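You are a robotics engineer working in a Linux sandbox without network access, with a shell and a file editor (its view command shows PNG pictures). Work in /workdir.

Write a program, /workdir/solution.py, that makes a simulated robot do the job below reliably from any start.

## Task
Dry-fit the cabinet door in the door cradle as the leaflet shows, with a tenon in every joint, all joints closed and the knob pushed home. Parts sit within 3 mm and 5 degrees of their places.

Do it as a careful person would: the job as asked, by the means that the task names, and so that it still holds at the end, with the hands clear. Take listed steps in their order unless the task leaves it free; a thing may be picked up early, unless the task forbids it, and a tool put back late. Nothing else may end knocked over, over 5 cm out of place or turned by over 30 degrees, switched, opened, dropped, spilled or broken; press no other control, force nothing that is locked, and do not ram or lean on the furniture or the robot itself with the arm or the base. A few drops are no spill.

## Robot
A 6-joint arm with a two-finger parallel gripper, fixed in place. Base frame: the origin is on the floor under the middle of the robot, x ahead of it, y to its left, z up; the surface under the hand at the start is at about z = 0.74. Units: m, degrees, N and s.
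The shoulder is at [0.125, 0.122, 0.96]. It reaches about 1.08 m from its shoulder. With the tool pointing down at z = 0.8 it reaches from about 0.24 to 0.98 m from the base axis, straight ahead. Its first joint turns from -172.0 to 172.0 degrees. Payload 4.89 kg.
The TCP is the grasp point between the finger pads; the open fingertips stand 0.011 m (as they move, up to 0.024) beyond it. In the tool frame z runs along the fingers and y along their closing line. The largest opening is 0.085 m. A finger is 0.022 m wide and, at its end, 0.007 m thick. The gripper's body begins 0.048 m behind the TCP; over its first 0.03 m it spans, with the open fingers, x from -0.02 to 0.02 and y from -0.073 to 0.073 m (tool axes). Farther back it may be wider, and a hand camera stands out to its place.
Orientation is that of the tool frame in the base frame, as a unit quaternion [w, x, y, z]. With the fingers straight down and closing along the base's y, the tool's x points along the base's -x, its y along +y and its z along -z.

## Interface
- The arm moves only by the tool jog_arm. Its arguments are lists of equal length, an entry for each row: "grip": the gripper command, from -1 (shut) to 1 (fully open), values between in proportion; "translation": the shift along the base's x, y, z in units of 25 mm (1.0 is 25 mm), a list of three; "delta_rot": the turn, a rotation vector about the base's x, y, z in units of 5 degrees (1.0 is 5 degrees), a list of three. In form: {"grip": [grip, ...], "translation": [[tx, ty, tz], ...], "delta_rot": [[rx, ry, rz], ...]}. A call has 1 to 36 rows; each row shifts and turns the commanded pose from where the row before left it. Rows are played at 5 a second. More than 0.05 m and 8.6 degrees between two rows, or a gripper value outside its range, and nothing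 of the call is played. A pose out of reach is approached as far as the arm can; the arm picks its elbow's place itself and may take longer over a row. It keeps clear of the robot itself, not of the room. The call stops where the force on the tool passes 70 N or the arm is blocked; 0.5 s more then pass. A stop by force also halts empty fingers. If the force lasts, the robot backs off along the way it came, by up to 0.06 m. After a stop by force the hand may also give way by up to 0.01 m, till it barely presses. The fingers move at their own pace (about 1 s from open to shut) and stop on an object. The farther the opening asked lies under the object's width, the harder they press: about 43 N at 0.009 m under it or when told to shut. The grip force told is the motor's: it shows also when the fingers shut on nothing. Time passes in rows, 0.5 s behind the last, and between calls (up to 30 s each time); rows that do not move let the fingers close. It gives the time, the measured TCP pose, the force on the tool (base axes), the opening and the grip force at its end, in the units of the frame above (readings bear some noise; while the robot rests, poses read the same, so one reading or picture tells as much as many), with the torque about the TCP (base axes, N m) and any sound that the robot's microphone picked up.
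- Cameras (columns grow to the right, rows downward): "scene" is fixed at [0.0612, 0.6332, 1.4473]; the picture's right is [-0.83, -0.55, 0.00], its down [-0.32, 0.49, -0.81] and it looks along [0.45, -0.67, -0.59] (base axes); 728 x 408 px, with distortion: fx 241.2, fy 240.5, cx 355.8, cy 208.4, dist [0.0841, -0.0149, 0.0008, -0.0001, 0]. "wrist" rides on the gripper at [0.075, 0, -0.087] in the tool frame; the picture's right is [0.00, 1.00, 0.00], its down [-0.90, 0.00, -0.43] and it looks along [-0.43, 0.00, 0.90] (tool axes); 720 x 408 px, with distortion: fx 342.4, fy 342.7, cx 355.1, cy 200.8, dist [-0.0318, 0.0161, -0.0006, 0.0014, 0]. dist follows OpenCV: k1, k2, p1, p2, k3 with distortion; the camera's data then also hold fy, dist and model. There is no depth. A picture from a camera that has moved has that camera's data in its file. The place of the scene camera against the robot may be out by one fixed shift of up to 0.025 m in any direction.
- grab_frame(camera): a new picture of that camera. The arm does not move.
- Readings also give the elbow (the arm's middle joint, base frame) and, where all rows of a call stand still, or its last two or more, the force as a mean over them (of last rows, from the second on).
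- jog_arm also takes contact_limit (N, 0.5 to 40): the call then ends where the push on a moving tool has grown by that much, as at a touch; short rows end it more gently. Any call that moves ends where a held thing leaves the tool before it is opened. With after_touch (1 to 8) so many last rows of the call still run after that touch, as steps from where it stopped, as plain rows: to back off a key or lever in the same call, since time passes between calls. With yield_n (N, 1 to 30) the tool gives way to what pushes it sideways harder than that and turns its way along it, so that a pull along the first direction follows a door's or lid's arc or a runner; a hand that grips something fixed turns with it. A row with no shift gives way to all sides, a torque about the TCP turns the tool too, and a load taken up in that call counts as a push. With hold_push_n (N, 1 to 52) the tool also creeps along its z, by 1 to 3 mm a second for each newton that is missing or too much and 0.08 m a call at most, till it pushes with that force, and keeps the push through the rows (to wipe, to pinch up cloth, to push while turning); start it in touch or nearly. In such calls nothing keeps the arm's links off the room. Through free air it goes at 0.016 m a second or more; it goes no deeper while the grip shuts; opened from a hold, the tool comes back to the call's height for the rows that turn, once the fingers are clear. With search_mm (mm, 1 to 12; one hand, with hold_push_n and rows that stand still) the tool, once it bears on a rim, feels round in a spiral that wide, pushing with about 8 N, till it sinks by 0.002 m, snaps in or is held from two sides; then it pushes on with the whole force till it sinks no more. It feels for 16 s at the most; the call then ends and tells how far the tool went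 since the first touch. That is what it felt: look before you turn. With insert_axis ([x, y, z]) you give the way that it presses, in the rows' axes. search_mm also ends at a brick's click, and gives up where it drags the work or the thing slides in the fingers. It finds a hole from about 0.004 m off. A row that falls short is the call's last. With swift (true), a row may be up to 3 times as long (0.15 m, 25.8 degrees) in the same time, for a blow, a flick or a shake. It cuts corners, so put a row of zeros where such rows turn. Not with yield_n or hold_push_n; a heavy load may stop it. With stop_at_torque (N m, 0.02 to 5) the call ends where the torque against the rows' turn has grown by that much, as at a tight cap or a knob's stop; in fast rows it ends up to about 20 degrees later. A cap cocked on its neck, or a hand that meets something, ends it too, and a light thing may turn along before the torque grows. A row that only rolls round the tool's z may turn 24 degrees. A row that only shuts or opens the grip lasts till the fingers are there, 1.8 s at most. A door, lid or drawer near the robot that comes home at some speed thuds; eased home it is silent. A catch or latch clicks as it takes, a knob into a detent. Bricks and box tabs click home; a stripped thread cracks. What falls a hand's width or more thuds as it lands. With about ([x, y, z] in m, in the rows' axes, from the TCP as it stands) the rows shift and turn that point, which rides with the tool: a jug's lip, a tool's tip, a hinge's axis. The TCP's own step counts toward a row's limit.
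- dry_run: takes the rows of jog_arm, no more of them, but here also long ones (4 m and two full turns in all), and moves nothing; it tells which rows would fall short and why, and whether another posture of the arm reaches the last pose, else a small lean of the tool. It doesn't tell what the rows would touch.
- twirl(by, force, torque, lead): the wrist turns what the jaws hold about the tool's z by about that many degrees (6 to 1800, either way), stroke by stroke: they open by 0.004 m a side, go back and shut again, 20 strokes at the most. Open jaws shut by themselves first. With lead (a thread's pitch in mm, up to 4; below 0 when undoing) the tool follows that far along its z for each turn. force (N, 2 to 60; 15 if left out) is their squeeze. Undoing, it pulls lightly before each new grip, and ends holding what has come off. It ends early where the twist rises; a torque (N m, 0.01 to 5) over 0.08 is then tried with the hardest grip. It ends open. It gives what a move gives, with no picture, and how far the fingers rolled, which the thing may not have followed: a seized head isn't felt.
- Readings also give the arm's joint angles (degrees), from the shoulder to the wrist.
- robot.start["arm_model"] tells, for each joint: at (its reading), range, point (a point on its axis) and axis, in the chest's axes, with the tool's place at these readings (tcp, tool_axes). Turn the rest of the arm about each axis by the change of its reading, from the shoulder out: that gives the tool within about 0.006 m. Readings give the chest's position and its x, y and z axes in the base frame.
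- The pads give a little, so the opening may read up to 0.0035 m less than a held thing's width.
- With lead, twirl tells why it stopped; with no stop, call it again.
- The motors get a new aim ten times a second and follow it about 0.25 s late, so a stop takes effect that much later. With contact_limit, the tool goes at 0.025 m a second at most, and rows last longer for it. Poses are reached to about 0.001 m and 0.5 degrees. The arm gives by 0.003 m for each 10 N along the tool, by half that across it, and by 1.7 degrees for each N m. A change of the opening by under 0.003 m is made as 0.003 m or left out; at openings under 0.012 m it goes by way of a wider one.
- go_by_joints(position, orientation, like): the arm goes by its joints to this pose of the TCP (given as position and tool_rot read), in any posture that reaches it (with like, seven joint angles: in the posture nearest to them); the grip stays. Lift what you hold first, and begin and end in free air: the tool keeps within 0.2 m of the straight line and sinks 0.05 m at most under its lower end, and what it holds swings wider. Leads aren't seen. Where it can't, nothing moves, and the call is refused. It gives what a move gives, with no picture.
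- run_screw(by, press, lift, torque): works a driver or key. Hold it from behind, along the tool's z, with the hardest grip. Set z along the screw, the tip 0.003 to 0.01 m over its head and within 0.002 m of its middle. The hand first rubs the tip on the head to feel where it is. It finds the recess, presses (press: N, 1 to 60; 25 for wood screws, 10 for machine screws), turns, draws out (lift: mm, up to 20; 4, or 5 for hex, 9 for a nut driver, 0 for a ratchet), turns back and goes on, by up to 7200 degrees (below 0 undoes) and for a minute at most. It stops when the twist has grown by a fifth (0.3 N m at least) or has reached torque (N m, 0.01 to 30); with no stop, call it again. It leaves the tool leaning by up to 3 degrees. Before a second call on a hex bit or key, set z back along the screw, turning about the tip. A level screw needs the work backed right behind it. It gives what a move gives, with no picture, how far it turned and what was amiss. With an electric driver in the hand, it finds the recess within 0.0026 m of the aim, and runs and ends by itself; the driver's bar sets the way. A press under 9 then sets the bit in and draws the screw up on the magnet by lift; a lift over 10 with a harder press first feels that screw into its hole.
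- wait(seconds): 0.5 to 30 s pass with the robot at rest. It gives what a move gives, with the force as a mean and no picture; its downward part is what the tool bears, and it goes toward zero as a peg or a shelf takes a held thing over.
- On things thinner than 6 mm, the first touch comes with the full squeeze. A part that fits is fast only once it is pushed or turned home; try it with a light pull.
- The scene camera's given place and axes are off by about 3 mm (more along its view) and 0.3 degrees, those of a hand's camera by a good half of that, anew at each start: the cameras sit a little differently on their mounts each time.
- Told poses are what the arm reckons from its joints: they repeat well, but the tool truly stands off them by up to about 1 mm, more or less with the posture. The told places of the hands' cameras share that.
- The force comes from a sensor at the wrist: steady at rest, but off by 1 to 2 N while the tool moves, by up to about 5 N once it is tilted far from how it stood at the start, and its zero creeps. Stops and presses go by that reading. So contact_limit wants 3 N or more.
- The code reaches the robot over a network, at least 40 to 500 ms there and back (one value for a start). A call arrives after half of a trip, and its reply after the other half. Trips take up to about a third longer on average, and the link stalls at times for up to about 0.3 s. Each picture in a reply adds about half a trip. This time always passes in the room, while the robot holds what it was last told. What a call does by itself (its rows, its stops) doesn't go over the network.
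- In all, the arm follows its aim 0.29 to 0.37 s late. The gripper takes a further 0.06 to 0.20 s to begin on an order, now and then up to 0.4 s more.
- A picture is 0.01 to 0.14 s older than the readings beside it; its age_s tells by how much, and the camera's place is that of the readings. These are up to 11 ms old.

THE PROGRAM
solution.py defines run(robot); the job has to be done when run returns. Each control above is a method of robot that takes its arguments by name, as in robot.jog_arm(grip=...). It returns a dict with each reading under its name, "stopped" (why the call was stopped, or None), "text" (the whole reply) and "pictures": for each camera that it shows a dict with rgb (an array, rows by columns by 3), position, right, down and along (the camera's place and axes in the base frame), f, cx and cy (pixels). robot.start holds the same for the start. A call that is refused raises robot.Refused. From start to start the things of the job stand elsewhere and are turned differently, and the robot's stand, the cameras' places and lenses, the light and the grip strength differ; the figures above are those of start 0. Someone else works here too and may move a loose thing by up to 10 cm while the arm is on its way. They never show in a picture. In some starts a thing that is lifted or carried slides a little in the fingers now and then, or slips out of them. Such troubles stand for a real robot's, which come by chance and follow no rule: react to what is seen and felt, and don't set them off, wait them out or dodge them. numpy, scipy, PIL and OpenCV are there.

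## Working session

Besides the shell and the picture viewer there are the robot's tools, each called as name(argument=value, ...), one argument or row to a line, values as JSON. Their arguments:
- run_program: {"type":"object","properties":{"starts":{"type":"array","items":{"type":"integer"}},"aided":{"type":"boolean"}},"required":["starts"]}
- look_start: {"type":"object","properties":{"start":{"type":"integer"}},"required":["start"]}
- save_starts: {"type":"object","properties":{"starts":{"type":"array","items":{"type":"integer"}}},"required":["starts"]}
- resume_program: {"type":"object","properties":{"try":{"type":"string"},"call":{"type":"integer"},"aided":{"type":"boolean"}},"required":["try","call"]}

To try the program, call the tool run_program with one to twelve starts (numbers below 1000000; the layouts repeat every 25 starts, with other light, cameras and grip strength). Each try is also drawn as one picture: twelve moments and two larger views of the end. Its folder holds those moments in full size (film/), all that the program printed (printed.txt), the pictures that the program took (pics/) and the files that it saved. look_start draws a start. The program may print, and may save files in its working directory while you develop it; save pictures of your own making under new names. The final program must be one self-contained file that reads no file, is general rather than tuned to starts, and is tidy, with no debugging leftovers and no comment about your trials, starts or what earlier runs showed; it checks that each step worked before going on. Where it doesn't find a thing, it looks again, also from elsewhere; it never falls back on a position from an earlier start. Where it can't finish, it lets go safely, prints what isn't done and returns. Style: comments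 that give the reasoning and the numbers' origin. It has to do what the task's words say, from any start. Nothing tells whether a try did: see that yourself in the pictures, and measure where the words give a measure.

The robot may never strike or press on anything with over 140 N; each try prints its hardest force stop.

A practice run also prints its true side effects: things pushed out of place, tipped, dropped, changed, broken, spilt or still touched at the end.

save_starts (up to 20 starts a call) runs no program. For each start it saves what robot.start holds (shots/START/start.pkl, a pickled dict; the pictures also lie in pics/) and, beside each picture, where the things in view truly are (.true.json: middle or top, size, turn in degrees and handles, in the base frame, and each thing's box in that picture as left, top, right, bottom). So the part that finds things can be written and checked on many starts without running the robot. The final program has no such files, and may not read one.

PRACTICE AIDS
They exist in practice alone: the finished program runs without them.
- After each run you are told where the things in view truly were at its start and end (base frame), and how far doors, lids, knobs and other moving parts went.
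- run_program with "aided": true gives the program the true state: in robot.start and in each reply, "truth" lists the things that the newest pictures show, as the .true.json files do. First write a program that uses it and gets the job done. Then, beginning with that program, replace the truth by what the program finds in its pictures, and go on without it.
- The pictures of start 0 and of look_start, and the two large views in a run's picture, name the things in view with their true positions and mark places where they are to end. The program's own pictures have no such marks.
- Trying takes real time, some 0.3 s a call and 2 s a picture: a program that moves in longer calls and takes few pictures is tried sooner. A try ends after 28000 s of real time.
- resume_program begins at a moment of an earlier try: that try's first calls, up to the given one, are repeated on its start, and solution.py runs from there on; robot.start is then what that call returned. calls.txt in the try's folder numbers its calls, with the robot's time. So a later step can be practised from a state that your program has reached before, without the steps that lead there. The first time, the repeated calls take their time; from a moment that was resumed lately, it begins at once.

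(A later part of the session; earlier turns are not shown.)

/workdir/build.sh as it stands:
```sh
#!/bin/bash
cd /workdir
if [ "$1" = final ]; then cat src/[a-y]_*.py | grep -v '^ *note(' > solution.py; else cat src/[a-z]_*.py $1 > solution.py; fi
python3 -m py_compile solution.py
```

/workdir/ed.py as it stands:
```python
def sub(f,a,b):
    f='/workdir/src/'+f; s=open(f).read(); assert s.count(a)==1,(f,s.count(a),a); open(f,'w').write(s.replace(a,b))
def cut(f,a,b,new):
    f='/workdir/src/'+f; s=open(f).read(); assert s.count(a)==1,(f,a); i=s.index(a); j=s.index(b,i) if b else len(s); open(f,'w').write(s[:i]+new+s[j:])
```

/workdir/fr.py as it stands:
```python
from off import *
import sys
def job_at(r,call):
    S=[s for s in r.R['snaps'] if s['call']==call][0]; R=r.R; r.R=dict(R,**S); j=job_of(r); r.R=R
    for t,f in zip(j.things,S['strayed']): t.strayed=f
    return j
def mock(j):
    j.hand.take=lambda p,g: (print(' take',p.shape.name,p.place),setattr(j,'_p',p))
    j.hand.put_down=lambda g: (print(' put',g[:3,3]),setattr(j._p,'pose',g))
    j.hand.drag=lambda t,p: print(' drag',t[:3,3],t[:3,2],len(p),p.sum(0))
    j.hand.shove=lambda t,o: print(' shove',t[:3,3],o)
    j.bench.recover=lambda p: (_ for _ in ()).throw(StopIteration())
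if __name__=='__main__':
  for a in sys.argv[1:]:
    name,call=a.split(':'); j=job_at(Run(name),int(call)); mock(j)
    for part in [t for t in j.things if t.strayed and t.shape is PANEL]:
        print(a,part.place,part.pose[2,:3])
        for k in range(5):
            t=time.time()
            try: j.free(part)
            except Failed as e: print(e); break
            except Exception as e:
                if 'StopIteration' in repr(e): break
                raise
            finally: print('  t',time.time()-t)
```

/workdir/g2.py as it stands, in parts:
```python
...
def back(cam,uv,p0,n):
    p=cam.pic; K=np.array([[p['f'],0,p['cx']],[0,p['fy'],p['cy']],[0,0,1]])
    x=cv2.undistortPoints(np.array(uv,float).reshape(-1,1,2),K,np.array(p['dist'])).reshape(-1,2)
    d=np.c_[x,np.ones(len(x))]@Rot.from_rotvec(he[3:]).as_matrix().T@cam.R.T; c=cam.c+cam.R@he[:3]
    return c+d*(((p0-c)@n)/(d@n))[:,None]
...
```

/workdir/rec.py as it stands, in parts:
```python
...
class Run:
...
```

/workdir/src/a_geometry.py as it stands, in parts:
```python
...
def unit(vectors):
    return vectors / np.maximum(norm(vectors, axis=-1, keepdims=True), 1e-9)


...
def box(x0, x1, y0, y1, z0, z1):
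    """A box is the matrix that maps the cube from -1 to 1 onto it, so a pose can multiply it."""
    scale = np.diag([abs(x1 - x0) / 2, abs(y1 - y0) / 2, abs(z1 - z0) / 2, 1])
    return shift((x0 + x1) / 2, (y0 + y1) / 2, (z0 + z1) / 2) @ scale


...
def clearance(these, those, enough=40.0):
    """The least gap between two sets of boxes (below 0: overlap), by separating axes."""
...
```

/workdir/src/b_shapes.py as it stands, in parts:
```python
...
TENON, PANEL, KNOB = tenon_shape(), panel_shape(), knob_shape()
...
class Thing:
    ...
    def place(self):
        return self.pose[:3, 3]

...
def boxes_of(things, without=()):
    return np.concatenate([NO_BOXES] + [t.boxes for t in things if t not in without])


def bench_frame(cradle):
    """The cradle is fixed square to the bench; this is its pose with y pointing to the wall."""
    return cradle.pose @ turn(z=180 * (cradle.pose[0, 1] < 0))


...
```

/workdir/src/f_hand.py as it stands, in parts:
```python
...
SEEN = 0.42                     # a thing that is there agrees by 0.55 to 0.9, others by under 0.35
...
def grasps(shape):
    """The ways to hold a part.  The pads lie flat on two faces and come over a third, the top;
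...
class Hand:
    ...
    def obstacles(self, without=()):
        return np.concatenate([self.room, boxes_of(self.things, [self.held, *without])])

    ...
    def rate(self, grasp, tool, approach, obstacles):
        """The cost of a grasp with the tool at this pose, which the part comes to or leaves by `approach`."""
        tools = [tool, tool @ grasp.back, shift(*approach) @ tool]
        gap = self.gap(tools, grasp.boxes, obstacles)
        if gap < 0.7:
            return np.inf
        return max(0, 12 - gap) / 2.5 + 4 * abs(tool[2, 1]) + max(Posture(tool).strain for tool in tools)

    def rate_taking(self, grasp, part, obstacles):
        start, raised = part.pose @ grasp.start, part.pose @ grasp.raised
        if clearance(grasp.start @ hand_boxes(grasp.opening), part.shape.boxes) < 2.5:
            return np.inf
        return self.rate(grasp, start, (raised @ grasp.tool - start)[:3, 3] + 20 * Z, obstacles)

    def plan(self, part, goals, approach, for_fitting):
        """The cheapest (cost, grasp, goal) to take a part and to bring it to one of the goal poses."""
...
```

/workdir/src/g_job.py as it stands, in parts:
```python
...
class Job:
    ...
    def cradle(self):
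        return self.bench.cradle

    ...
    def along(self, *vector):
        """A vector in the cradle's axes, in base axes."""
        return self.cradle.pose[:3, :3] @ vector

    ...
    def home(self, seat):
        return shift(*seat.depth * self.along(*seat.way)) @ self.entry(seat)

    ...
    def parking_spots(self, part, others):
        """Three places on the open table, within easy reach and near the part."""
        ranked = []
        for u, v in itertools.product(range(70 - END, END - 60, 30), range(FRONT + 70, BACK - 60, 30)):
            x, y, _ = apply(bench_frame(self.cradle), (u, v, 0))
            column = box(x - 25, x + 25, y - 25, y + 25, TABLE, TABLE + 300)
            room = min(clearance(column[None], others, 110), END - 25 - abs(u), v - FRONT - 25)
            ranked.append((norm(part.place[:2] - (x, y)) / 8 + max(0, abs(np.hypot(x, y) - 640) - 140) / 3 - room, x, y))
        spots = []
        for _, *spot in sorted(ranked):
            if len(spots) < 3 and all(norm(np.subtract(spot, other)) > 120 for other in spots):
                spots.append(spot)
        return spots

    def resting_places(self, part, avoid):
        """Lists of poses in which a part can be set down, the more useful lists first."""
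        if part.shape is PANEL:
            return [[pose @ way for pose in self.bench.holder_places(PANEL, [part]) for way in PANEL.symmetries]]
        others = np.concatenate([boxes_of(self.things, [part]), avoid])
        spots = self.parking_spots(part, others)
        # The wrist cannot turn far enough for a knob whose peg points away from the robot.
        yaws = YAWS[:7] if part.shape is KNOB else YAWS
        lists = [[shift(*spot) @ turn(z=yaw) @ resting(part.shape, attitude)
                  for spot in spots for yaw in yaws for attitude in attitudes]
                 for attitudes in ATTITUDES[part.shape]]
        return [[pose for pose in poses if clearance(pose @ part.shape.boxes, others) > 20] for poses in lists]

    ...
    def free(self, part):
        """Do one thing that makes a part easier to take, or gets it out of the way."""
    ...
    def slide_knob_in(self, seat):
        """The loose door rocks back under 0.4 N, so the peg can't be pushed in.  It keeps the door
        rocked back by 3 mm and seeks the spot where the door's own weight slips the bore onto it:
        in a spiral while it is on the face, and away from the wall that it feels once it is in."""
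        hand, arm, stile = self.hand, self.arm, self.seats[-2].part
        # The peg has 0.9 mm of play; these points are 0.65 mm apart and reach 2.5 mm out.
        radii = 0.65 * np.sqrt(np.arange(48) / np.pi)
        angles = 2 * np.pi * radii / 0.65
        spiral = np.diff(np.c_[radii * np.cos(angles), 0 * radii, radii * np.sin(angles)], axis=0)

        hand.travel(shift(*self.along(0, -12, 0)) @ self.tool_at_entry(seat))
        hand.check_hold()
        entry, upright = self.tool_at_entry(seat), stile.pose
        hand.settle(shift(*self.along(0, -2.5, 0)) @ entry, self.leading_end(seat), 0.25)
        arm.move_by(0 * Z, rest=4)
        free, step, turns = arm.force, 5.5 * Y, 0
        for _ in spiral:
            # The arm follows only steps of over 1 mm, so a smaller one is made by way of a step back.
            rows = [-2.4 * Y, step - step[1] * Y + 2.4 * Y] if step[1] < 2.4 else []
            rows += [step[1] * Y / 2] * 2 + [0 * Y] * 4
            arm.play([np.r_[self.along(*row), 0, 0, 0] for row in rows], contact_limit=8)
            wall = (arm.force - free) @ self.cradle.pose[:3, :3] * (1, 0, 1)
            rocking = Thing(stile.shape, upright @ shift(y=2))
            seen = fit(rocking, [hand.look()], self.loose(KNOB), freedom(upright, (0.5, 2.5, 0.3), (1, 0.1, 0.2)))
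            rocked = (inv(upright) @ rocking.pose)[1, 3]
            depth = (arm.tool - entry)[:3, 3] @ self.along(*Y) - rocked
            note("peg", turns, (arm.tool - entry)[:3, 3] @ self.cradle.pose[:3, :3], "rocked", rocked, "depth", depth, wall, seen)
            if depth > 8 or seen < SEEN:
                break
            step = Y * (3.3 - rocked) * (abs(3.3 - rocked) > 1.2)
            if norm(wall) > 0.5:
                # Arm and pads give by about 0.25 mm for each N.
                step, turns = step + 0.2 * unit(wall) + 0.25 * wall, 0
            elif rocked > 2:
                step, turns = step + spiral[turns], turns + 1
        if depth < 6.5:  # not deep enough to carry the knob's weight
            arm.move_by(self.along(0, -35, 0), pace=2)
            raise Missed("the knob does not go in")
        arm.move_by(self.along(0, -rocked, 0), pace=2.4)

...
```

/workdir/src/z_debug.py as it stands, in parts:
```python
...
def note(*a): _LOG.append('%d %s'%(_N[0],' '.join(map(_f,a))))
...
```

```bash
cd /workdir; python3 logs.py 041 | cut -c1-1200
```

```text
26 <failed MOVED tenon block [-23.98 51.88 0.00]@99>|gt <lost@107> <found 663,-548,752 up -0.0 -0.0 1.0 s0.85 @144> h <failed READY 1@167> h <failed ERR [0.43 0.34 0.40 0.18 0.62 0.48 0.42] 0@180> <failed MOVED stand [71.26 11.38 0.00]@180>|gp <lost@188> <found 625,121,751 up 0.0 -0.0 1.0 s0.80 @226> h <failed READY 1@246> h <failed ERR [0.57 0.35 0.69] 0@257> <failed MOVED bored stile [8.85 45.70 0.00]@257>|gbs <lost@275> <found 460,-276,763 up 0.0 0.0 1.0 s0.84 @310> h <failed READY 1@341> h <failed ERR [0.71] 0@354> <failed MOVED twin-grooved rail [-43.22 49.72 0.00]@354>|gtr <lost@361> <found 555,-143,795 up 0.0 0.0 -1.0 s0.73 @392> h <failed READY 1@416> h <failed ERR [0.97] 0@429>
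28 <failed MOVED tenon block [77.33 -4.43 0.00]@101>|gt <lost@109> <found 800,-393,752 up -0.0 -0.0 1.0 s0.83 @146> h <failed READY 1@169> h <failed ERR [0.50 0.54 0.41 0.41 0.44 0.84 0.23] 0@182> <failed MOVED stand [14.90 -58.19 0.00]@182>|gp <lost@190> <found 809,286,752 up 0.0 0.0 1.0 s0.77 @226> h <failed READY 1@246> h <failed ERR [0.34 0.37 0.37] 0@256> <failed MOVED bored stile [49.58 -1.50 0.00]@256>|gbs <lost@277> <found 642,-149,762 up 0.0 -0.0 1.0 s0.77 @312> h <failed READY 1@343> h <failed ERR [0.87] 0@358> <failed MOVED twin-grooved rail [-82.21 44.05 0.00]@358>|gtr <lost@370> <found 971,379,795 up 0.0 -0.0 1.0 s0.73 @402> h <failed READY 1@429> h <failed ERR [0.60] 0@442>
31 <failed MOVED tenon block [18.98 -39.27 0.00]@102>|gt <lost@110> <found 818,-318,752 up 0.0 0.0 1.0 s0.82 @147> h <failed READY 1@169> h <failed ERR [0.39 0.38 0.18 0.42 0.17 0.24 0.20] 0@182> <failed MOVED stand [37.29 47.28 0.00]@182>|gp <lost@190> <found 700,300,752 up -0.0 -0.0 1.0 s0.76 @225> h <failed READY 1@245> h <failed ERR [0.40 0.46 0.25] 0@256> <failed MOVED bored stile [-19.47 39.76 0.00]@256>|gbs <lost@273> <found 534,-25,762 up 0.0 0.0 1.0 s0.80 @309> h <failed READY 1@340> h <failed ERR [0.70] 0@353> <failed MOVED twin-grooved rail [57.32 -52.33 0.00]@353>|gtr <lost@362> <found 861,133,795 up -0.0 -0.0 -1.0 s0.78 @395> h <failed READY 1@417> h <failed ERR [0.64] 0@430>
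34 <failed MOVED tenon block [-57.02 2.47 0.00]@102>|gt <lost@110> <found 743,-350,752 up -0.0 -0.0 1.0 s0.87 @147> h <failed READY 1@169> h <failed ERR [0.48 0.26 0.34 0.19 0.80 0.41 0.28] 0@180> <failed MOVED stand [81.82 18.81 0.00]@180>|gp <lost@189> <found 650,299,752 up 0.0 0.0 1.0 s0.76 @224> h <failed READY 1@244> h <failed ERR [0.49 0.32 1.20] 0@256> <failed MOVED bored stile [40.26 6.03 0.00]@256>|gbs <lost@275> <found 469,53,763 up -0.0 0.0 1.0 s0.81 @311> h <failed READY 1@341> h <failed ERR [0.39] 0@353> <failed MOVED twin-grooved rail [42.55 51.11 0.00]@353>|gtr <lost@362> <found 848,240,795 up 0.0 0.0 -1.0 s0.79 @395> h <failed READY 1@418> h <failed ERR [0.67] 0@432>
```

```bash
cd /workdir; ./build.sh
```

```text
(no output)
```

run_program(
  starts=[29,36,57,60],
  aided=true,
)

```text
start 29: the program ran to its end; ended at 1621 s after 1056 calls; force stops 0; side effects: none; picture: runs/042_start29/film.png
truly, at the start (base frame, m): plain door stile middle [0.633, -0.087, 0.762], turned 73.0 degrees; bored door stile middle [0.89, -0.211, 0.762], turned -84.0 degrees; door end rail middle [0.631, 0.132, 0.795], turned -78.0 degrees; beech tenon middle [0.657, -0.341, 0.772], turned -85.0 degrees; beech tenon middle [0.718, -0.4, 0.772], turned -85.0 degrees; twin-grooved rail middle [0.92, -0.018, 0.795], turned 19.0 degrees; beech tenon middle [0.663, -0.405, 0.772], turned -85.0 degrees; beech tenon middle [0.767, -0.331, 0.772], turned -85.0 degrees; door end rail middle [0.536, 0.14, 0.795], turned -3.0 degrees; beech tenon middle [0.712, -0.336, 0.772], turned -85.0 degrees; beech tenon middle [0.773, -0.395, 0.772], turned -85.0 degrees; walnut door panel middle [0.82, 0.263, 0.81], turned -69.0 degrees; walnut door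 panel middle [0.876, 0.284, 0.81], turned -69.0 degrees; walnut door knob middle [0.877, -0.472, 0.76], turned 149.0 degrees; tenon block middle [0.685, -0.371, 0.752], turned -85.0 degrees
truly, at the end (base frame, m): plain door stile middle [0.76, -0.05, 0.774], turned 90.0 degrees; bored door stile middle [0.76, -0.05, 0.93], turned -90.0 degrees; door end rail middle [0.76, 0.077, 0.852], turned -90.0 degrees; twin-grooved rail middle [0.759, -0.05, 0.852], turned 90.0 degrees; door end rail middle [0.76, -0.177, 0.852], turned 90.0 degrees; walnut door panel middle [0.76, 0.013, 0.851], turned -90.0 degrees; walnut door panel middle [0.76, -0.114, 0.851], turned -90.0 degrees; walnut door knob middle [0.743, -0.05, 0.937], turned 90.0 degrees
The door is fitted together and the knob is home.
cpu 39 MB 323 seats 14

start 36: the program ran to its end; ended at 1609 s after 1157 calls; force stops 0; side effects: none; picture: runs/042_start36/film.png
truly, at the start (base frame, m): plain door stile middle [0.681, -0.075, 0.762], turned -101.0 degrees; bored door stile middle [0.604, -0.207, 0.762], turned -93.0 degrees; door end rail middle [0.84, 0.405, 0.795], turned 92.0 degrees; beech tenon middle [0.725, -0.268, 0.772], turned -90.0 degrees; beech tenon middle [0.78, -0.332, 0.772], turned -90.0 degrees; twin-grooved rail middle [0.917, 0.01, 0.795], turned 27.0 degrees; beech tenon middle [0.725, -0.332, 0.772], turned -90.0 degrees; beech tenon middle [0.835, -0.268, 0.772], turned -90.0 degrees; door end rail middle [0.959, 0.117, 0.795], turned -126.0 degrees; beech tenon middle [0.78, -0.268, 0.772], turned -90.0 degrees; beech tenon middle [0.835, -0.332, 0.772], turned -90.0 degrees; walnut door panel middle [0.854, 0.26, 0.81], turned -96.0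 degrees; walnut door panel middle [0.913, 0.253, 0.81], turned -96.0 degrees; walnut door knob middle [0.718, -0.424, 0.76], turned 121.0 degrees; rail stand middle [0.794, 0.266, 0.752], turned -96.0 degrees
truly, at the end (base frame, m): plain door stile middle [0.81, 0.0, 0.774], turned -90.0 degrees; bored door stile middle [0.81, -0.001, 0.93], turned -90.0 degrees; door end rail middle [0.809, -0.127, 0.852], turned 90.0 degrees; twin-grooved rail middle [0.81, 0.0, 0.852], turned 90.0 degrees; door end rail middle [0.81, 0.127, 0.852], turned -90.0 degrees; walnut door panel middle [0.81, 0.063, 0.851], turned -90.0 degrees; walnut door panel middle [0.81, -0.064, 0.851], turned -90.0 degrees; walnut door knob middle [0.793, -0.001, 0.938], turned 87.0 degrees
The door is fitted together and the knob is home.
cpu 65 MB 331 seats 14

start 57: the program ran to its end; ended at 2775 s after 1716 calls; force stops 0; side effects: none; picture: runs/042_start57/film.png
truly, at the start (base frame, m): plain door stile middle [0.539, -0.04, 0.762], turned -101.0 degrees; bored door stile middle [0.45, -0.214, 0.762], turned -97.0 degrees; door end rail middle [0.44, 0.17, 0.795], turned -128.0 degrees; beech tenon middle [0.59, -0.414, 0.772], turned -54.0 degrees; beech tenon middle [0.672, -0.433, 0.772], turned -54.0 degrees; twin-grooved rail middle [0.524, 0.363, 0.795], turned -92.0 degrees; beech tenon middle [0.628, -0.466, 0.772], turned -54.0 degrees; beech tenon middle [0.679, -0.349, 0.772], turned -54.0 degrees; door end rail middle [0.726, 0.104, 0.795], turned 137.0 degrees; beech tenon middle [0.635, -0.382, 0.772], turned -54.0 degrees; beech tenon middle [0.717, -0.401, 0.772], turned -54.0 degrees; walnut door panel middle [0.735, 0.246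, 0.81], turned -94.0 degrees; walnut door panel middle [0.795, 0.242, 0.81], turned -94.0 degrees; walnut door knob middle [0.651, -0.071, 0.772], turned 33.0 degrees; tenon block middle [0.629, -0.425, 0.752], turned -54.0 degrees
truly, at the end (base frame, m): plain door stile middle [0.66, -0.101, 0.774], turned -90.0 degrees; bored door stile middle [0.661, -0.101, 0.929], turned -90.0 degrees; door end rail middle [0.66, 0.026, 0.852], turned -90.0 degrees; twin-grooved rail middle [0.66, -0.101, 0.852], turned -91.0 degrees; door end rail middle [0.66, -0.228, 0.852], turned 91.0 degrees; walnut door panel middle [0.66, -0.038, 0.851], turned -90.0 degrees; walnut door panel middle [0.66, -0.165, 0.851], turned -90.0 degrees; walnut door knob middle [0.644, -0.101, 0.937], turned -76.0 degrees
The door is fitted together and the knob is home.
cpu 211 MB 583 seats 14

start 60: the program ran to its end; ended at 1578 s after 1094 calls; force stops 0; side effects: none; picture: runs/042_start60/film.png
truly, at the start (base frame, m): plain door stile middle [0.627, -0.124, 0.762], turned -92.0 degrees; bored door stile middle [0.519, -0.108, 0.762], turned 91.0 degrees; door end rail middle [0.573, -0.062, 0.795], turned -73.0 degrees; beech tenon middle [0.662, -0.387, 0.772], turned -88.0 degrees; beech tenon middle [0.72, -0.448, 0.772], turned -88.0 degrees; twin-grooved rail middle [0.978, 0.089, 0.795], turned 22.0 degrees; beech tenon middle [0.665, -0.45, 0.772], turned -88.0 degrees; beech tenon middle [0.772, -0.382, 0.772], turned -88.0 degrees; door end rail middle [0.875, 0.001, 0.795], turned 27.0 degrees; beech tenon middle [0.717, -0.384, 0.772], turned -88.0 degrees; beech tenon middle [0.774, -0.446, 0.772], turned -88.0 degrees; walnut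 door panel middle [0.768, 0.177, 0.81], turned -94.0 degrees; walnut door panel middle [0.828, 0.173, 0.81], turned -94.0 degrees; walnut door knob middle [0.688, -0.191, 0.76], turned -64.0 degrees; rail stand middle [0.708, 0.181, 0.752], turned -94.0 degrees
truly, at the end (base frame, m): plain door stile middle [0.76, -0.099, 0.774], turned -90.0 degrees; bored door stile middle [0.76, -0.098, 0.93], turned -90.0 degrees; door end rail middle [0.76, 0.028, 0.852], turned -90.0 degrees; twin-grooved rail middle [0.76, -0.098, 0.852], turned 90.0 degrees; door end rail middle [0.761, -0.225, 0.852], turned 90.0 degrees; walnut door panel middle [0.76, -0.035, 0.851], turned -90.0 degrees; walnut door panel middle [0.76, -0.162, 0.851], turned -90.0 degrees; walnut door knob middle [0.744, -0.098, 0.937], turned 88.0 degrees
The door is fitted together and the knob is home.
cpu 54 MB 316 seats 14
```

```bash
cd /workdir; python3 logs.py 042 | cut -c1-1500
```

```text
29 |ps hd1|flt SLIP@202 <fell@202>|flt hd0|mlt hd-0|llt hd-0|fr hd-0|mr H(1,26,2) d-0|lr H(-0,35,1) d-1|fp H(0,21,0) d1|lp hd0|fut hd0|mut hd1|lut hd1|bs hh hhd-0|k h ppppppppinch45.6
36 |ps hd1|flt hd-0|mlt hd-0|llt hd-0|fr hd-0|mr hd-0|lr SLIP@465 <fell@465> <found 837,403,795 up -0.0 0.0 -1.0 s0.78 @498>|lr hd-0|fp hd0|lp hd-0|fut SLIP@704 <fell@704> <found 718,60,760 up -0.0 0.0 1.0 s0.80 @746>|fut hd-0|mut hd-0|lut hd0|bs hd-0|k h ppppppppppppppppppppppppppinch45.2
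57 <park c2 up 0 0 1> h <found 790,-48,760 up 0.0 0.0 1.0 s0.92 @164>|ps H(0,2,-0) d1|flt hd0|mlt hd-0|llt hd0|fr SLIP@428 <fell@428> <found 439,170,795 up 0.0 0.0 -1.0 s0.84 @460>|fr H(-0,2,-0) d0|mr hd-0|lr hd-1|fp hd0|lp H(0,22,1) hhd1|fut hd0|mut SLIP@835 <fell@835> <found 581,-244,744 up -0.0 1.0 -0.0 s0.64 @877>|mut! <park c15 up 0 0 1> h|mut hd-0|lut hd0|bs hd-1|k! <park c2 up 0 0 1> h <found 790,-48,760 up 0.0 0.0 1.0 s0.92 @1171>|k! <park c2 up 0 0 1> h <found 789,-48,760 up 0.0 0.0 1.0 s0.94 @1233>|k! <park c2 up 0 0 1> h <found 818,21,760 up -0.0 0.0 -1.0 s0.86 @1351>|k! <park c7 up -0 1 -0> h <found 490,-110,755 up -1.0 0.0 -0.2 s0.76 @1418>|k h ppppppppppppppppppppppppppppppppppppppppppppppp <failed the knob does not go in@1609> h|k h pppppinch45.2
60 |ps hd1|flt SLIP@214 <fell@214> <found 648,-400,768 up -0.0 1.0 0.0 s0.79 @251>|flt! <park c16 up 0 0 1> h|flt hd0|mlt hd-1|llt hd1|fr hd-1|mr H(-11,18,-3) d-1|lr hd-1|fp hd0|lp hd0|fut hd1|mut hd0|lut hd0|bs H(-1,3,-3) d-0|k h pppppppppppinch45.2
```

```bash
cd /workdir; grep -v probe runs/042_start57/log.txt | awk '$1>1400' | cut -c1-140 | head -80
```

```text
1418 hunt 2.13
1418 make_out [190.30 -37.85 -40.35 -43.51 -22.11 76.33 -2.07 -15.15 -36.06 -27.78 -10.20 33.36 -3.06 -40.22 6.81]
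1418 found knob [489.58 -109.62 755.05] [-0.98 0.00 -0.17] 0.76
1418 plan knob 9.99 [-70.00 -23.00 27.60 -17.35]
1452 grip 27.50 27.60 [0.29 0.41 -0.05]
1458 hold 0.77 0.81 [0.05 0.12 0.41] [-0.00 -0.08 0.02]
1470 peg 0 [0.34 2.83 0.30] rocked 2.80 depth 0.04 [-0.14 0.00 0.06] 0.98
1473 peg 1 [-0.96 2.53 0.30] rocked 2.60 depth -0.07 [-0.29 -0.00 -0.03] 0.97
1476 peg 2 [0.44 3.13 0.30] rocked 3.19 depth -0.06 [-0.59 -0.00 -0.15] 0.98
1479 peg 0 [-0.16 3.33 -0.10] rocked 3.47 depth -0.14 [-0.18 0.00 0.01] 0.99
1482 peg 1 [-0.56 3.23 -0.00] rocked 3.39 depth -0.16 [-0.11 0.00 -0.42] 0.99
1485 peg 2 [0.14 2.83 -1.30] rocked 2.89 depth -0.06 [-0.46 0.00 -0.09] 0.97
1488 peg 3 [0.34 2.83 -0.10] rocked 2.93 depth -0.10 [-0.17 0.00 0.43] 0.98
1491 peg 4 [0.24 3.13 -0.10] rocked 3.30 depth -0.17 [0.11 0.00 -0.26] 0.99
1494 peg 5 [-0.56 2.83 0.80] rocked 2.80 depth 0.03 [0.02 0.00 -0.23] 0.97
1497 peg 6 [-0.66 3.13 0.80] rocked 3.11 depth 0.03 [0.44 0.00 -0.38] 0.98
1500 peg 0 [-0.56 2.63 -0.00] rocked 2.83 depth -0.20 [-0.27 -0.00 -0.06] 0.97
1503 peg 1 [-0.66 2.73 -0.00] rocked 2.92 depth -0.19 [0.18 -0.00 -0.06] 0.97
1506 peg 2 [-0.36 3.13 0.10] rocked 3.36 depth -0.23 [0.42 -0.00 -0.48] 0.99
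1509 peg 0 [0.04 2.93 -0.20] rocked 2.97 depth -0.04 [-0.40 0.00 -0.92] 0.98
1512 peg 0 [0.14 3.23 -1.20] rocked 3.41 depth -0.17 [-0.65 -0.00 0.06] 0.98
1515 peg 0 [-0.76 2.73 -1.10] rocked 2.90 depth -0.16 [-0.39 0.00 -0.16] 0.97
1518 peg 1 [-0.96 2.93 -1.20] rocked 3.14 depth -0.21 [0.11 0.00 0.25] 0.98
1521 peg 2 [-0.36 2.63 -1.30] rocked 2.75 depth -0.12 [-0.16 -0.00 0.23] 0.96
1524 peg 3 [-0.26 3.03 -1.40] rocked 3.18 depth -0.15 [0.22 0.00 -0.50] 0.98
1527 peg 0 [0.64 2.93 -1.30] rocked 3.09 depth -0.15 [-0.14 0.00 -0.20] 0.97
1530 peg 1 [-0.36 3.03 -1.20] rocked 3.23 depth -0.19 [-0.26 0.00 -0.05] 0.98
1533 peg 2 [0.04 2.83 -1.20] rocked 2.99 depth -0.15 [-0.40 0.00 -0.25] 0.97
1536 peg 3 [0.84 2.93 -1.40] rocked 3.03 depth -0.10 [-0.53 0.00 -0.19] 0.97
1539 peg 0 [0.64 3.03 -1.30] rocked 3.18 depth -0.14 [-0.32 0.00 0.27] 0.97
1542 peg 1 [0.44 3.43 -1.40] rocked 3.62 depth -0.18 [0.01 0.00 0.28] 0.98
1545 peg 2 [0.84 2.73 -2.30] rocked 2.82 depth -0.08 [0.07 0.00 0.05] 0.96
1548 peg 3 [1.54 3.03 -2.00] rocked 3.24 depth -0.21 [-0.51 0.00 -0.23] 0.97
1551 peg 0 [0.84 3.53 -2.10] rocked 3.73 depth -0.19 [-0.25 0.00 -0.29] 0.98
1554 peg 1 [0.74 3.43 -2.20] rocked 3.59 depth -0.16 [-0.26 -0.00 -0.22] 0.98
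1557 peg 2 [1.04 2.63 -2.30] rocked 2.73 depth -0.09 [-0.58 0.00 -0.02] 0.96
1560 peg 0 [0.64 2.83 -2.30] rocked 2.99 depth -0.15 [-0.09 -0.00 0.10] 0.97
1563 peg 1 [0.74 3.03 -2.30] rocked 3.18 depth -0.14 [-0.30 0.00 -0.54] 0.97
1566 peg 0 [0.64 3.33 -2.40] rocked 3.51 depth -0.18 [-0.10 -0.00 0.03] 0.98
1569 peg 1 [0.04 3.33 -2.50] rocked 3.52 depth -0.19 [-0.27 0.00 -0.11] 0.98
1572 peg 2 [0.44 2.83 -3.40] rocked 3.01 depth -0.18 [-0.33 0.00 0.23] 0.97
1575 peg 3 [1.34 2.63 -2.70] rocked 2.73 depth -0.10 [-0.51 0.00 0.23] 0.96
1578 peg 0 [0.84 2.73 -2.70] rocked 2.90 depth -0.17 [-0.18 0.00 0.25] 0.97
1581 peg 1 [0.54 2.83 -2.60] rocked 2.97 depth -0.14 [0.09 0.00 0.02] 0.97
1584 peg 2 [0.84 2.63 -3.40] rocked 2.82 depth -0.19 [-0.17 0.00 0.17] 0.98
1587 peg 3 [1.84 3.03 -3.50] rocked 3.13 depth -0.10 [-0.38 0.00 0.06] 0.97
1590 peg 4 [1.34 3.43 -2.20] rocked 3.63 depth -0.20 [-0.22 0.00 0.05] 0.97
1593 peg 5 [0.54 3.03 -2.30] rocked 3.11 depth -0.08 [0.02 0.00 -0.23] 0.97
1596 peg 6 [0.34 3.33 -2.30] rocked 3.49 depth -0.15 [-0.16 0.00 -0.43] 0.98
1599 peg 7 [-0.16 2.93 -3.10] rocked 3.18 depth -0.25 [-0.03 0.00 -0.02] 0.98
1602 peg 8 [-0.16 2.73 -3.20] rocked 2.94 depth -0.20 [-0.32 0.00 -0.10] 0.97
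1605 peg 9 [0.24 3.53 -3.20] rocked 3.84 depth -0.31 [-0.05 0.00 0.23] 0.98
1608 peg 10 [1.14 3.43 -3.90] rocked 3.77 depth -0.34 [-0.62 0.00 0.16] 0.97
1609 failed the knob does not go in
1614 hold 0.71 0.75 [-0.14 0.05 0.25] [-0.02 -0.06 0.05]
1622 plan knob 10.08 [-70.00 -23.00 27.60 -17.35]
1657 grip 27.50 27.60 [-0.04 0.09 0.92]
1663 hold 0.76 0.78 [0.54 0.22 -0.55] [0.04 0.14 -0.11]
1671 peg 0 [0.59 2.59 0.49] rocked 1.67 depth 0.92 [0.88 0.00 0.68] 0.95
1674 peg 0 [0.39 4.79 0.49] rocked -0.09 depth 4.88 [0.31 0.00 -0.25] 0.97
1677 peg 0 [0.29 7.49 0.39] rocked 0.57 depth 6.92 [1.14 0.00 -0.20] 0.99
1680 peg 0 [0.50 10.89 0.69] rocked -0.20 depth 11.09 [0.69 0.00 -0.12] 0.99
1695 pinch 45.20 [0.54 -0.08 0.88]
1703 check 0.76 [-0.08 0.23 0.86] [0.71 -0.03 -0.01]
1715 check 0.89 [-0.22 0.80 -0.69] [0.04 -0.02 -0.21]
```

```bash
cd /workdir; grep -v probe runs/042_start36/log.txt | tail -34 | cut -c1-140; cat off.py rec.py | head -80
```

```text
970 hold 0.78 0.81 [-0.03 0.23 -0.06] [0.01 -0.14 -0.15]
985 down -0.35 [-0.70 1.20 0.00] True
999 check 0.83 [0.44 -0.03 0.39] [0.23 -0.01 -0.13]
999 plan knob 10.25 [-30.00 -23.00 27.60 9.23]
1030 grip 27.60 27.60 [0.34 0.51 -0.20]
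1037 hold 0.61 0.66 [-0.25 -0.82 -0.29] [0.08 0.13 -0.05]
1049 peg 0 [0.45 2.77 0.22] rocked 3.87 depth -1.10 [-0.54 -0.00 0.45] 0.92
1052 peg 0 [0.05 2.37 0.12] rocked 3.30 depth -0.92 [-0.23 -0.00 0.10] 0.92
1055 peg 1 [-0.05 2.27 0.02] rocked 3.24 depth -0.97 [-0.09 -0.00 0.09] 0.92
1058 peg 2 [-0.05 2.07 -0.08] rocked 3.03 depth -0.96 [0.06 -0.00 0.10] 0.93
1061 peg 3 [0.65 1.87 0.02] rocked 3.05 depth -1.17 [-0.42 -0.00 0.26] 0.94
1064 peg 4 [0.55 2.17 0.92] rocked 2.79 depth -0.62 [-0.36 -0.00 0.15] 0.94
1067 peg 5 [-0.35 2.17 1.22] rocked 2.29 depth -0.12 [0.59 -0.00 0.74] 0.95
1070 peg 0 [-0.25 2.57 1.32] rocked 2.73 depth -0.16 [0.32 -0.00 0.32] 0.95
1073 peg 1 [-0.15 2.37 1.52] rocked 1.96 depth 0.41 [0.26 -0.00 0.94] 0.95
1076 peg 0 [-0.05 4.07 1.62] rocked 3.61 depth 0.46 [-0.24 -0.00 0.27] 0.95
1079 peg 1 [-0.05 4.07 1.52] rocked 0.61 depth 3.46 [0.02 0.00 -0.05] 0.95
1082 peg 1 [0.16 6.77 1.52] rocked 0.65 depth 6.12 [-0.52 -0.00 -0.07] 0.96
1085 peg 0 [-0.64 8.77 1.52] rocked 1.97 depth 6.81 [0.82 -0.00 0.33] 0.97
1088 peg 0 [-0.14 10.57 1.72] rocked 3.46 depth 7.11 [-0.04 -0.00 0.04] 0.97
1091 peg 1 [-0.14 10.37 1.72] rocked 3.17 depth 7.20 [-0.14 -0.00 0.02] 0.97
1094 peg 2 [-0.14 10.17 1.72] rocked 2.86 depth 7.31 [-0.02 -0.00 -0.04] 0.97
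1097 peg 3 [0.16 10.67 1.72] rocked 3.21 depth 7.46 [-0.68 -0.00 -0.40] 0.97
1100 peg 0 [0.36 10.47 1.72] rocked 2.93 depth 7.54 [-0.82 -0.00 0.13] 0.97
1103 peg 0 [0.26 10.27 1.62] rocked 2.65 depth 7.62 [-0.52 -0.00 -0.04] 0.97
1106 peg 0 [-0.54 10.27 1.62] rocked 2.60 depth 7.67 [0.62 -0.00 -0.07] 0.97
1109 peg 0 [0.26 10.17 1.62] rocked 2.40 depth 7.77 [-0.98 -0.00 0.15] 0.97
1112 peg 0 [-0.34 10.27 1.62] rocked 2.45 depth 7.82 [0.32 -0.00 -0.11] 0.97
1115 peg 1 [-0.34 10.37 1.62] rocked 2.49 depth 7.88 [-0.17 -0.00 -0.12] 0.97
1118 peg 2 [-0.34 10.17 1.62] rocked 2.26 depth 7.91 [-0.43 -0.00 -0.16] 0.97
1121 peg 3 [0.76 9.97 1.52] rocked 1.83 depth 8.14 [-1.29 -0.00 -0.01] 0.97
1136 pinch 45.20 [-0.28 1.24 -0.96]
1144 check 0.78 [0.23 0.21 -0.15] [0.46 -0.44 -0.01]
1156 check 0.89 [0.99 -0.07 -0.30] [0.27 -0.15 -0.07]
from rec import *
class FakeRobot:
    Refused=Exception
    def __init__(s):
        s.start=pickle.load(open('/workdir/shots/0/start.pkl','rb'))
def job_of(r):
    j=Job(FakeRobot()); j.things+=[Thing(SH[n],p) for n,p in r.R['things']]; j.hand.room=r.R['room']
    j.bench.cradle=[t for t in j.things if t.shape is CRADLE][0]
    j.hand.room=room_round(j.cradle)
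    for s,i in zip(j.seats,r.R['seats']): s.part=None if i is None else j.things[i]
    for s in j.seats:
        if s.part: s.part.fixed=True
    return j
def set_tool(j,p,opening=85):
    q=Rotation.from_matrix(p[:3,:3]).as_quat(); j.arm.reading=dict(j.arm.reading,position=p[:3,3]/1000,tool_rot=[q[3],*q[:3]],grip_width=opening/1000)
from dev import *
import json,os
SH={s.name:s for s in (PLAIN_STILE,BORED_STILE,END_RAIL,TWIN_RAIL,TENON,PANEL,KNOB,CRADLE,BLOCK,STAND,LEAFLET)}
class Run:
    def __init__(s,name):
        s.d=sorted(glob.glob(f'/workdir/runs/*{name}*'))[-1]; s.R=pickle.load(open(s.d+'/rec.pkl','rb')); s.rec=s.R['rec']
        s.files=sorted(glob.glob(s.d+'/pics/*_wrist.png'),key=lambda f:int(os.path.basename(f).split('_')[0]))[-len(s.R['views']):]; s.cache={}; s.lens=None
    def view(s,i):
        if i not in s.cache:
            f=s.files[i]; pic=json.load(open(f[:-3]+'json')); pic['rgb']=cv2.imread(f)[...,::-1].copy()
            if s.lens is None: s.lens=Lens(pic); s.lens.mount=s.R['mount']
            v=View(s.lens,pic,s.R['views'][i]['tool'][:3,3],85); v.fingers=s.R['views'][i]['fingers']; v.held_boxes=s.R['views'][i].get('held',v.held_boxes); v.rgb=pic['rgb']; v.id=i; s.cache[i]=v
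        return s.cache[i]
    def scene(s,k):
        r=s.rec[k]; t=Thing(SH[r['name']],r['after']); V=[s.view(i) for i in r['views']]
        for v in V: v.held=t if r.get('held') else None
        return t,V,[Thing(SH[n],p) for n,p in r['things']]
    def list(s,by=None,a=0,b=None):
        for k,r in list(enumerate(s.rec))[a:b]:
            if by and r['by'] not in by: continue
            d=inv(r['before'])@r['after']
            print(k,'c%d'%r['call'],r['by'],r['name'],'v%d'%r['views'][-1],'%.2f'%r['score'],np.round(r['after'][:3,3],1),'d',d[:3,3],rotation_between(UPRIGHT,d))
    def show(s,ks,out='pics/m1.png',cols=3,size=(240,170),sc=2,last=2,at=None,**kw):
        ims=[]
        for k in ks:
            t,V,T=s.scene(k)
            for v in V[-last:]:
                tr=Tracks(v,t,T,2); c=at if at is not None else tr.points.mean(0) if tr.count else t.place
                im=draw(v,T,[t],sc=sc,crop=(c,*size),**kw); cv2.putText(im,f'{k} v{v.id}',(4,16),0,0.55,(0,255,255),1); ims.append(im)
        mont(ims,out,cols,1)
```

```bash
cd /workdir; cat > e1.py <<'E'
from ed import *
sub('g_job.py','''        # The peg has 0.9 mm of play; these points are 0.65 mm apart and reach 2.5 mm out.
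        radii = 0.65 * np.sqrt(np.arange(48) / np.pi)
        angles = 2 * np.pi * radii / 0.65
        spiral = np.diff(np.c_[radii * np.cos(angles), 0 * radii, radii * np.sin(angles)], axis=0)
''','''        # The peg has 0.9 mm of play; these points are 0.75 mm apart and reach 3 mm out.
        radii = 0.75 * np.sqrt(np.arange(50) / np.pi)
        angles = 2 * np.pi * radii / 0.75
        spiral = np.c_[radii * np.cos(angles), 0 * radii, radii * np.sin(angles)]
''')
sub('g_job.py','''        free, step, turns = arm.force, 5.5 * Y, 0
        for _ in spiral:
''','''        free, step, face, deepest = arm.force, 5.5 * Y, np.inf, -np.inf
        for _ in spiral[1:]:
''')
cut('g_job.py','            depth = (arm.tool - entry)[:3, 3] @ self.along(*Y) - rocked','        if depth < 6.5:','''            x, y, z = (arm.tool - entry)[:3, 3] @ self.cradle.pose[:3, :3]
            at, depth = np.array([x, 0, z]), y - rocked
            note("peg", np.r_[x, y, z], "rocked", rocked, "depth", depth, wall, seen)
            if depth > 8 or seen < SEEN:
                break
            face = min(face, depth)
            if depth > deepest + 0.35:  # half of the peg's chamfer, and more than the reading's noise
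                deepest, centre, turns = depth, at, 0
            # On the face, friction alone makes up to 0.9 N.  Arm and pads give by 0.25 mm for each N.
            if norm(wall) > (0.5 if depth > min(face + 0.35, 2) else 1):
                centre, turns = at + 0.2 * unit(wall) + 0.25 * wall, 0
            elif rocked > 2:
                turns += 1
            step = centre + spiral[turns] - at + Y * (3.3 - rocked) * (abs(3.3 - rocked) > 1.2)
''')
E
python3 e1.py; ./build.sh; cat > k3.py <<'E'
from fr import *
r=Run('042_start57'); print([s['call'] for s in r.R['snaps']][-9:])
j=job_at(r,1171); mock(j)
k=[t for t in j.things if t.shape is KNOB][0]
for t in j.things[:4]: print(t.shape.name,t.place.round(),round(clearance(t.boxes,k.boxes,200)))
seat=j.seats[-1]; home=j.cradle.pose@seat.pose; goals=[home@s for s in KNOB.symmetries]; way=-(seat.depth+20)*j.along(*seat.way)
obs=j.hand.obstacles([k])
print(k.pose.round(2))
for g in grasps(KNOB):
    if not g.for_fitting or g.back[2,3]!=-26: continue
    a=j.hand.rate_taking(g,k,obs); b=min(j.hand.rate(g,G@g.tool,way,obs)+(np.inf if -(G@g.tool)[2,2]<np.cos(np.radians(68)) else 0) for G in goals)
    print((k.pose@g.tool)[:3,2].round(2),round(a,1),round(b,1))
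E
python3 k3.py
```

```text
[1021, 1109, 1171, 1233, 1351, 1418, 1609, 1622, 1683]
leaflet [ 854. -135.  740.] 55
cradle [660. -99. 739.] 61
tenon block [ 629. -424.  752.] 200
stand [675. 250. 752.] 200
[[  1.     0.     0.   789.93]
 [  0.     1.     0.   -47.98]
 [  0.     0.     1.   759.65]
 [  0.     0.     0.     1.  ]]
[ 0.34  0.   -0.94] inf inf
[ 0.3   0.17 -0.94] inf inf
[ 0.17  0.3  -0.94] 1.6 inf
[ 0.    0.34 -0.94] 0.0 inf
[-0.17  0.3  -0.94] 0.0 inf
[-0.3   0.17 -0.94] inf inf
[-0.34  0.   -0.94] inf inf
[-0.3  -0.17 -0.94] inf inf
[-0.17 -0.3  -0.94] 0.0 inf
[-0.   -0.34 -0.94] inf inf
[ 0.17 -0.3  -0.94] inf inf
[ 0.3  -0.17 -0.94] inf inf
[ 0.5   0.   -0.87] inf inf
[ 0.43  0.25 -0.87] inf inf
[ 0.25  0.43 -0.87] inf inf
[ 0.    0.5  -0.87] 2.1 inf
[-0.25  0.43 -0.87] 3.1 inf
[-0.43  0.25 -0.87] inf inf
[-0.5   0.   -0.87] inf inf
[-0.43 -0.25 -0.87] inf inf
[-0.25 -0.43 -0.87] 1.9 inf
[-0.   -0.5  -0.87] inf inf
[ 0.25 -0.43 -0.87] inf inf
[ 0.43 -0.25 -0.87] inf inf
[ 0.64  0.   -0.77] inf 6.2
[ 0.56  0.32 -0.77] inf 6.2
[ 0.32  0.56 -0.77] inf 6.2
[ 0.    0.64 -0.77] inf 6.2
[-0.32  0.56 -0.77] inf 6.2
[-0.56  0.32 -0.77] inf 6.2
[-0.64  0.   -0.77] inf 6.2
[-0.56 -0.32 -0.77] inf 6.2
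[-0.32 -0.56 -0.77] inf 6.2
[-0.   -0.64 -0.77] inf 6.2
[ 0.32 -0.56 -0.77] inf 6.2
[ 0.56 -0.32 -0.77] inf 6.2
[ 0.77  0.   -0.64] inf 3.3
[ 0.66  0.38 -0.64] inf 3.3
[ 0.38  0.66 -0.64] inf 3.3
[ 0.    0.77 -0.64] inf 3.3
[-0.38  0.66 -0.64] inf 3.3
[-0.66  0.38 -0.64] inf 3.3
[-0.77  0.   -0.64] inf 3.3
[-0.66 -0.38 -0.64] inf 3.3
[-0.38 -0.66 -0.64] inf 3.3
[-0.   -0.77 -0.64] inf 3.3
[ 0.38 -0.66 -0.64] inf 3.3
[ 0.66 -0.38 -0.64] inf 3.3
[ 0.87  0.   -0.5 ] inf 2.6
[ 0.75  0.43 -0.5 ] inf 2.6
[ 0.43  0.75 -0.5 ] inf 2.6
[ 0.    0.87 -0.5 ] inf 2.6
[-0.43  0.75 -0.5 ] inf 2.6
[-0.75  0.43 -0.5 ] inf 2.6
[-0.87  0.   -0.5 ] inf 2.6
[-0.75 -0.43 -0.5 ] inf 2.6
[-0.43 -0.75 -0.5 ] inf 2.6
[-0.   -0.87 -0.5 ] inf 2.6
[ 0.43 -0.75 -0.5 ] inf 2.6
[ 0.75 -0.43 -0.5 ] inf 2.6
[ 0.94  0.   -0.34] inf 2.4
[ 0.81  0.47 -0.34] inf 2.4
[ 0.47  0.81 -0.34] inf 2.4
[ 0.    0.94 -0.34] inf 2.4
[-0.47  0.81 -0.34] inf 2.4
[-0.81  0.47 -0.34] inf 2.4
[-0.94  0.   -0.34] inf 2.4
[-0.81 -0.47 -0.34] inf 2.4
[-0.47 -0.81 -0.34] inf 2.4
[-0.   -0.94 -0.34] inf 2.4
[ 0.47 -0.81 -0.34] inf 2.4
[ 0.81 -0.47 -0.34] inf 2.4
```

```bash
cd /workdir; cat > e1.py <<'E'
from ed import *
sub('g_job.py','''        for _, *spot in sorted(ranked):
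            if len(spots) < 3 and all(norm(np.subtract(spot, other)) > 120 for other in spots):
                spots.append(spot)
        return spots
''','''        ranked.sort()
        for rank, *spot in ranked:
            if rank < ranked[0][0] + 35 and all(norm(np.subtract(spot, other)) > 100 for other in spots):
                spots.append(spot)
        return spots[:3]
''')
sub('g_job.py','"""Three places on the open table, within easy reach and near the part."""','"""The best few places on the open table, within easy reach and near the part."""')
sub('g_job.py','''        others = np.concatenate([boxes_of(self.things, [part]), avoid])
        spots''','''        # A part that is upright already gains nothing by coming back to its own place.
        others = np.concatenate([boxes_of(self.things, [] if part.pose[2, 2] > 0.99 else [part]), avoid])
        spots''')
E
python3 e1.py; ./build.sh; cat > k3.py <<'E'
from fr import *
r=Run('042_start57')
j=job_at(r,r.R['snaps'][0]['call']); mock(j); j.bench.recover=lambda p:None
k=[t for t in j.things if t.shape is KNOB][0]
print(j.parking_spots(k,boxes_of(j.things))); j.free(k); P=k.pose
j=job_at(r,1171); mock(j); j.bench.recover=lambda p:None
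k=[t for t in j.things if t.shape is KNOB][0]
seat=j.seats[-1]; home=j.cradle.pose@seat.pose; goals=[home@s for s in KNOB.symmetries]; way=-(seat.depth+20)*j.along(*seat.way)
print(j.parking_spots(k,boxes_of(j.things))); j.free(k); print(j.hand.plan(k,goals,way,True)[0]); k.pose=P; print(j.hand.plan(k,goals,way,True)[0])
E
python3 k3.py; cat pg.py | head -50
```

```text
[[np.float64(789.4601587312317), np.float64(-49.22630514964331)], [np.float64(519.671662309361), np.float64(-319.4376431767997)], [np.float64(489.34279470252613), np.float64(100.53873686103886)]]
 take knob [650.52 -69.84 772.  ]
 put [789.46 -49.23 760.  ]
[[np.float64(489.8341852439695), np.float64(-109.29030161838504)], [np.float64(489.75481692438086), np.float64(10.709665856751698)], [np.float64(489.9135535635581), np.float64(-229.29026909352177)]]
 take knob [789.93 -47.98 759.65]
 put [ 489.91 -229.29  760.  ]
7.537212371089928
inf
import sys,re,glob
for d in sorted(glob.glob(f'/workdir/runs/{sys.argv[1]}*')):
    o=[d.split('/')[-1]]
    for l in open(d+'/log.txt'):
        w=l.split(); v=[float(x) for x in re.findall(r'-?\d+\.?\d*',l)]
        if len(w)<2: continue
        if w[1]=='peg': o.append('%.0f'%v[6]+('(%.1f,%.1f F%.1f,%.1f)'%(v[2],v[4],v[7],v[9]) if len(sys.argv)>2 else '')+('?' if v[10]<0.7 else ''))
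        elif w[1]=='hold': o.append('|h(%.1f %.1f %.1f %.0f)'%(*v[3:6],v[7]))
        elif w[1] in('TRY',): o.append('\n'+' '.join(w[1:]))
        elif w[1] in('IN','OUT','MISSED','pinch','failed','STOP') or w[0]=='EXC': o.append(' '.join(w[1:3]))
    print(' '.join(o))
```

```bash
cd /workdir; cat > e1.py <<'E'
from ed import *
sub('g_job.py','''        # A part that is upright already gains nothing by coming back to its own place.
        others = np.concatenate([boxes_of(self.things, [] if part.pose[2, 2] > 0.99 else [part]), avoid])
''','''        # Behind the door there will be little room, and an upright part gains nothing in its own place.
        behind = bench_frame(self.cradle) @ box(-120, 120, 0, 250, 0, 10)
        others = np.concatenate([boxes_of(self.things, [] if part.pose[2, 2] > 0.99 else [part]), avoid, [behind]])
''')
E
python3 e1.py; ./build.sh; python3 k3.py; awk '$1>1233 && $1<1400' runs/042_start57/log.txt | cut -c1-140; cat > k4.py <<'E'
from rec import *
r=Run('042_start57'); last=None
for v,t in zip(r.R['views'],r.R['truth']):
    for o in t or []:
        if 'knob' in o['name']:
            p=np.round(np.array(o['middle'])*1000)
            if last is None or abs(p-last).max()>3: print(v['call'],p)
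            last=p
E
python3 k4.py
```

```text
[[np.float64(789.4601587312317), np.float64(-49.22630514964331)], [np.float64(519.671662309361), np.float64(-319.4376431767997)], [np.float64(489.34279470252613), np.float64(100.53873686103886)]]
 take knob [650.52 -69.84 772.  ]
 put [669.11 400.68 760.  ]
[[np.float64(489.8341852439695), np.float64(-109.29030161838504)], [np.float64(489.75481692438086), np.float64(10.709665856751698)], [np.float64(489.9135535635581), np.float64(-229.29026909352177)]]
 take knob [789.93 -47.98 759.65]
 put [ 489.91 -229.29  760.  ]
7.537212371089928
6.716802937089961
1251 grip 27.50 27.60 [-0.10 -0.28 -0.07]
1255 hold 0.85 0.87 [0.01 0.25 -0.26] [-0.07 -0.32 0.02]
1258 probe [792.60 -54.10 788.60] [-0.07 -0.18 0.22]
1259 probe [792.80 -53.90 787.50] [0.25 0.00 0.07]
1260 probe [792.80 -54.00 787.20] [0.09 0.23 2.01]
1279 hunt 2.14
1279 guess [789.78 -48.84 760.33] [0.00 0.00 1.00]
1296 hunt 0.03
1333 hunt 1.90
1333 guess [817.57 21.23 760.09] [-0.01 -0.00 -1.00]
1351 hunt 2.13
1351 make_out [137.47 -41.12 -17.34 -23.60 -19.03 0.33 14.15 8.26 -21.34 -18.37 -2.28 -1.61 -26.93 -43.00 163.56]
1351 found knob [817.75 21.23 760.42] [-0.00 0.00 -1.00] 0.86
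1351 plan knob inf None
1351 park knob 6.64 [489.83 -109.29 756.47] [-0.00 0.98 -0.17]
1365 grip 9.90 9.10 [0.03 0.04 -0.16]
1371 hold 0.92 0.96 [-0.43 0.14 0.46] [-0.01 -0.30 0.01]
1374 probe [489.50 -142.70 770.90] [-0.16 0.04 -0.02]
1375 probe [489.70 -142.90 769.80] [-0.10 0.07 0.03]
1376 probe [489.60 -142.90 769.00] [0.08 -0.22 0.12]
1377 probe [489.60 -142.90 769.00] [0.13 -0.23 0.14]
1378 probe [489.60 -143.10 768.50] [0.03 -0.47 2.54]
1398 hunt 2.02
1398 guess [489.39 -109.85 755.01] [-0.98 -0.14 -0.17]Traceback (most recent call last):
  File "/workdir/k4.py", line 6, in <module>
    p=np.round(np.array(o['middle'])*1000)
                        ~^^^^^^^^^^
KeyError: 'middle'
```

```bash
cd /workdir; cat moved.py | head -30; python3 - <<'E'
from rec import *
r=Run('042_start57'); print(r.R['truth'][5][0])
E
```

```text
import pickle,glob,sys,numpy as np
for d in sorted(sum([glob.glob(f'runs/{p}_start*') for p in sys.argv[1:]],[])):
    try: R=pickle.load(open(d+'/rec.pkl','rb'))
    except Exception: continue
    seen={}; out=[]
    for i,T in enumerate(R['truth']):
        for t in T or []:
            c=np.array(t['centre'])*1000
            if t['name'] in('beech tenon','walnut door panel'): continue
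            L=seen.setdefault(t['name'],[])
            if not any(np.linalg.norm(c-p)<4 for p in L):
                if L and abs(c[2]-L[0][2])<3 and (len(L)>1 or 'end rail' not in t['name']): out.append((R['views'][i]['call'],t['name'],c.round().tolist(),'was',L[0].round().tolist()))
                L.append(c)
    print(d,len(R['truth']),out[:3])
{'name': 'plain door stile', 'centre': [0.539, -0.04, 0.762], 'size': [0.3, 0.02, 0.045], 'yaw': -101.0, 'tilt': 0, 'foot_top_z': [0.74, 0.785]}
```

```bash
cd /workdir; sed -i "s/'middle'/'centre'/; s/print(v\['call'\],p)/print(v['call'],p,o['tilt'],v['tool'][:3,3].round())/" k4.py; python3 k4.py; python3 moved.py 042
```

```text
4 [651. -71. 772.] 0 [ 520. -450. 1090.]
122 [789. -49. 800.] 0 [789. -56. 826.]
133 [790. -49. 760.] 0 [786. 109. 996.]
1129 [790. -49. 800.] 1 [792. -53. 828.]
1142 [790. -49. 760.] 0 [787. 107. 995.]
1191 [790. -50. 800.] 1 [793. -54. 827.]
1204 [789. -49. 760.] 0 [786. 108. 995.]
1255 [790. -50. 799.] 0 [793. -54. 827.]
1267 [790. -50. 760.] 0 [786. 107. 995.]
1286 [818.  20. 760.] 180 [814. -51. 845.]
1371 [ 490. -110.  796.] 100 [ 490. -143.  809.]
1385 [ 490. -110.  755.] 99 [528.  42. 991.]
1458 [ 618. -102.  937.] 88 [ 598. -102.  955.]
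1470 [ 633. -102.  937.] 88 [ 613. -101.  955.]
1614 [ 490. -110.  796.] 99 [489. -87. 810.]
1628 [ 490. -110.  755.] 99 [565. -98. 976.]
1663 [ 618. -103.  938.] 91 [ 598. -102.  956.]
1671 [ 634. -101.  938.] 91 [ 614. -101.  956.]
runs/042_start29 190 []
runs/042_start36 225 []
runs/042_start57 353 [(532, 'long divider', [581.0, 810.0, 771.0], 'was', [523.0, 810.0, 771.0])]
runs/042_start60 199 []
```

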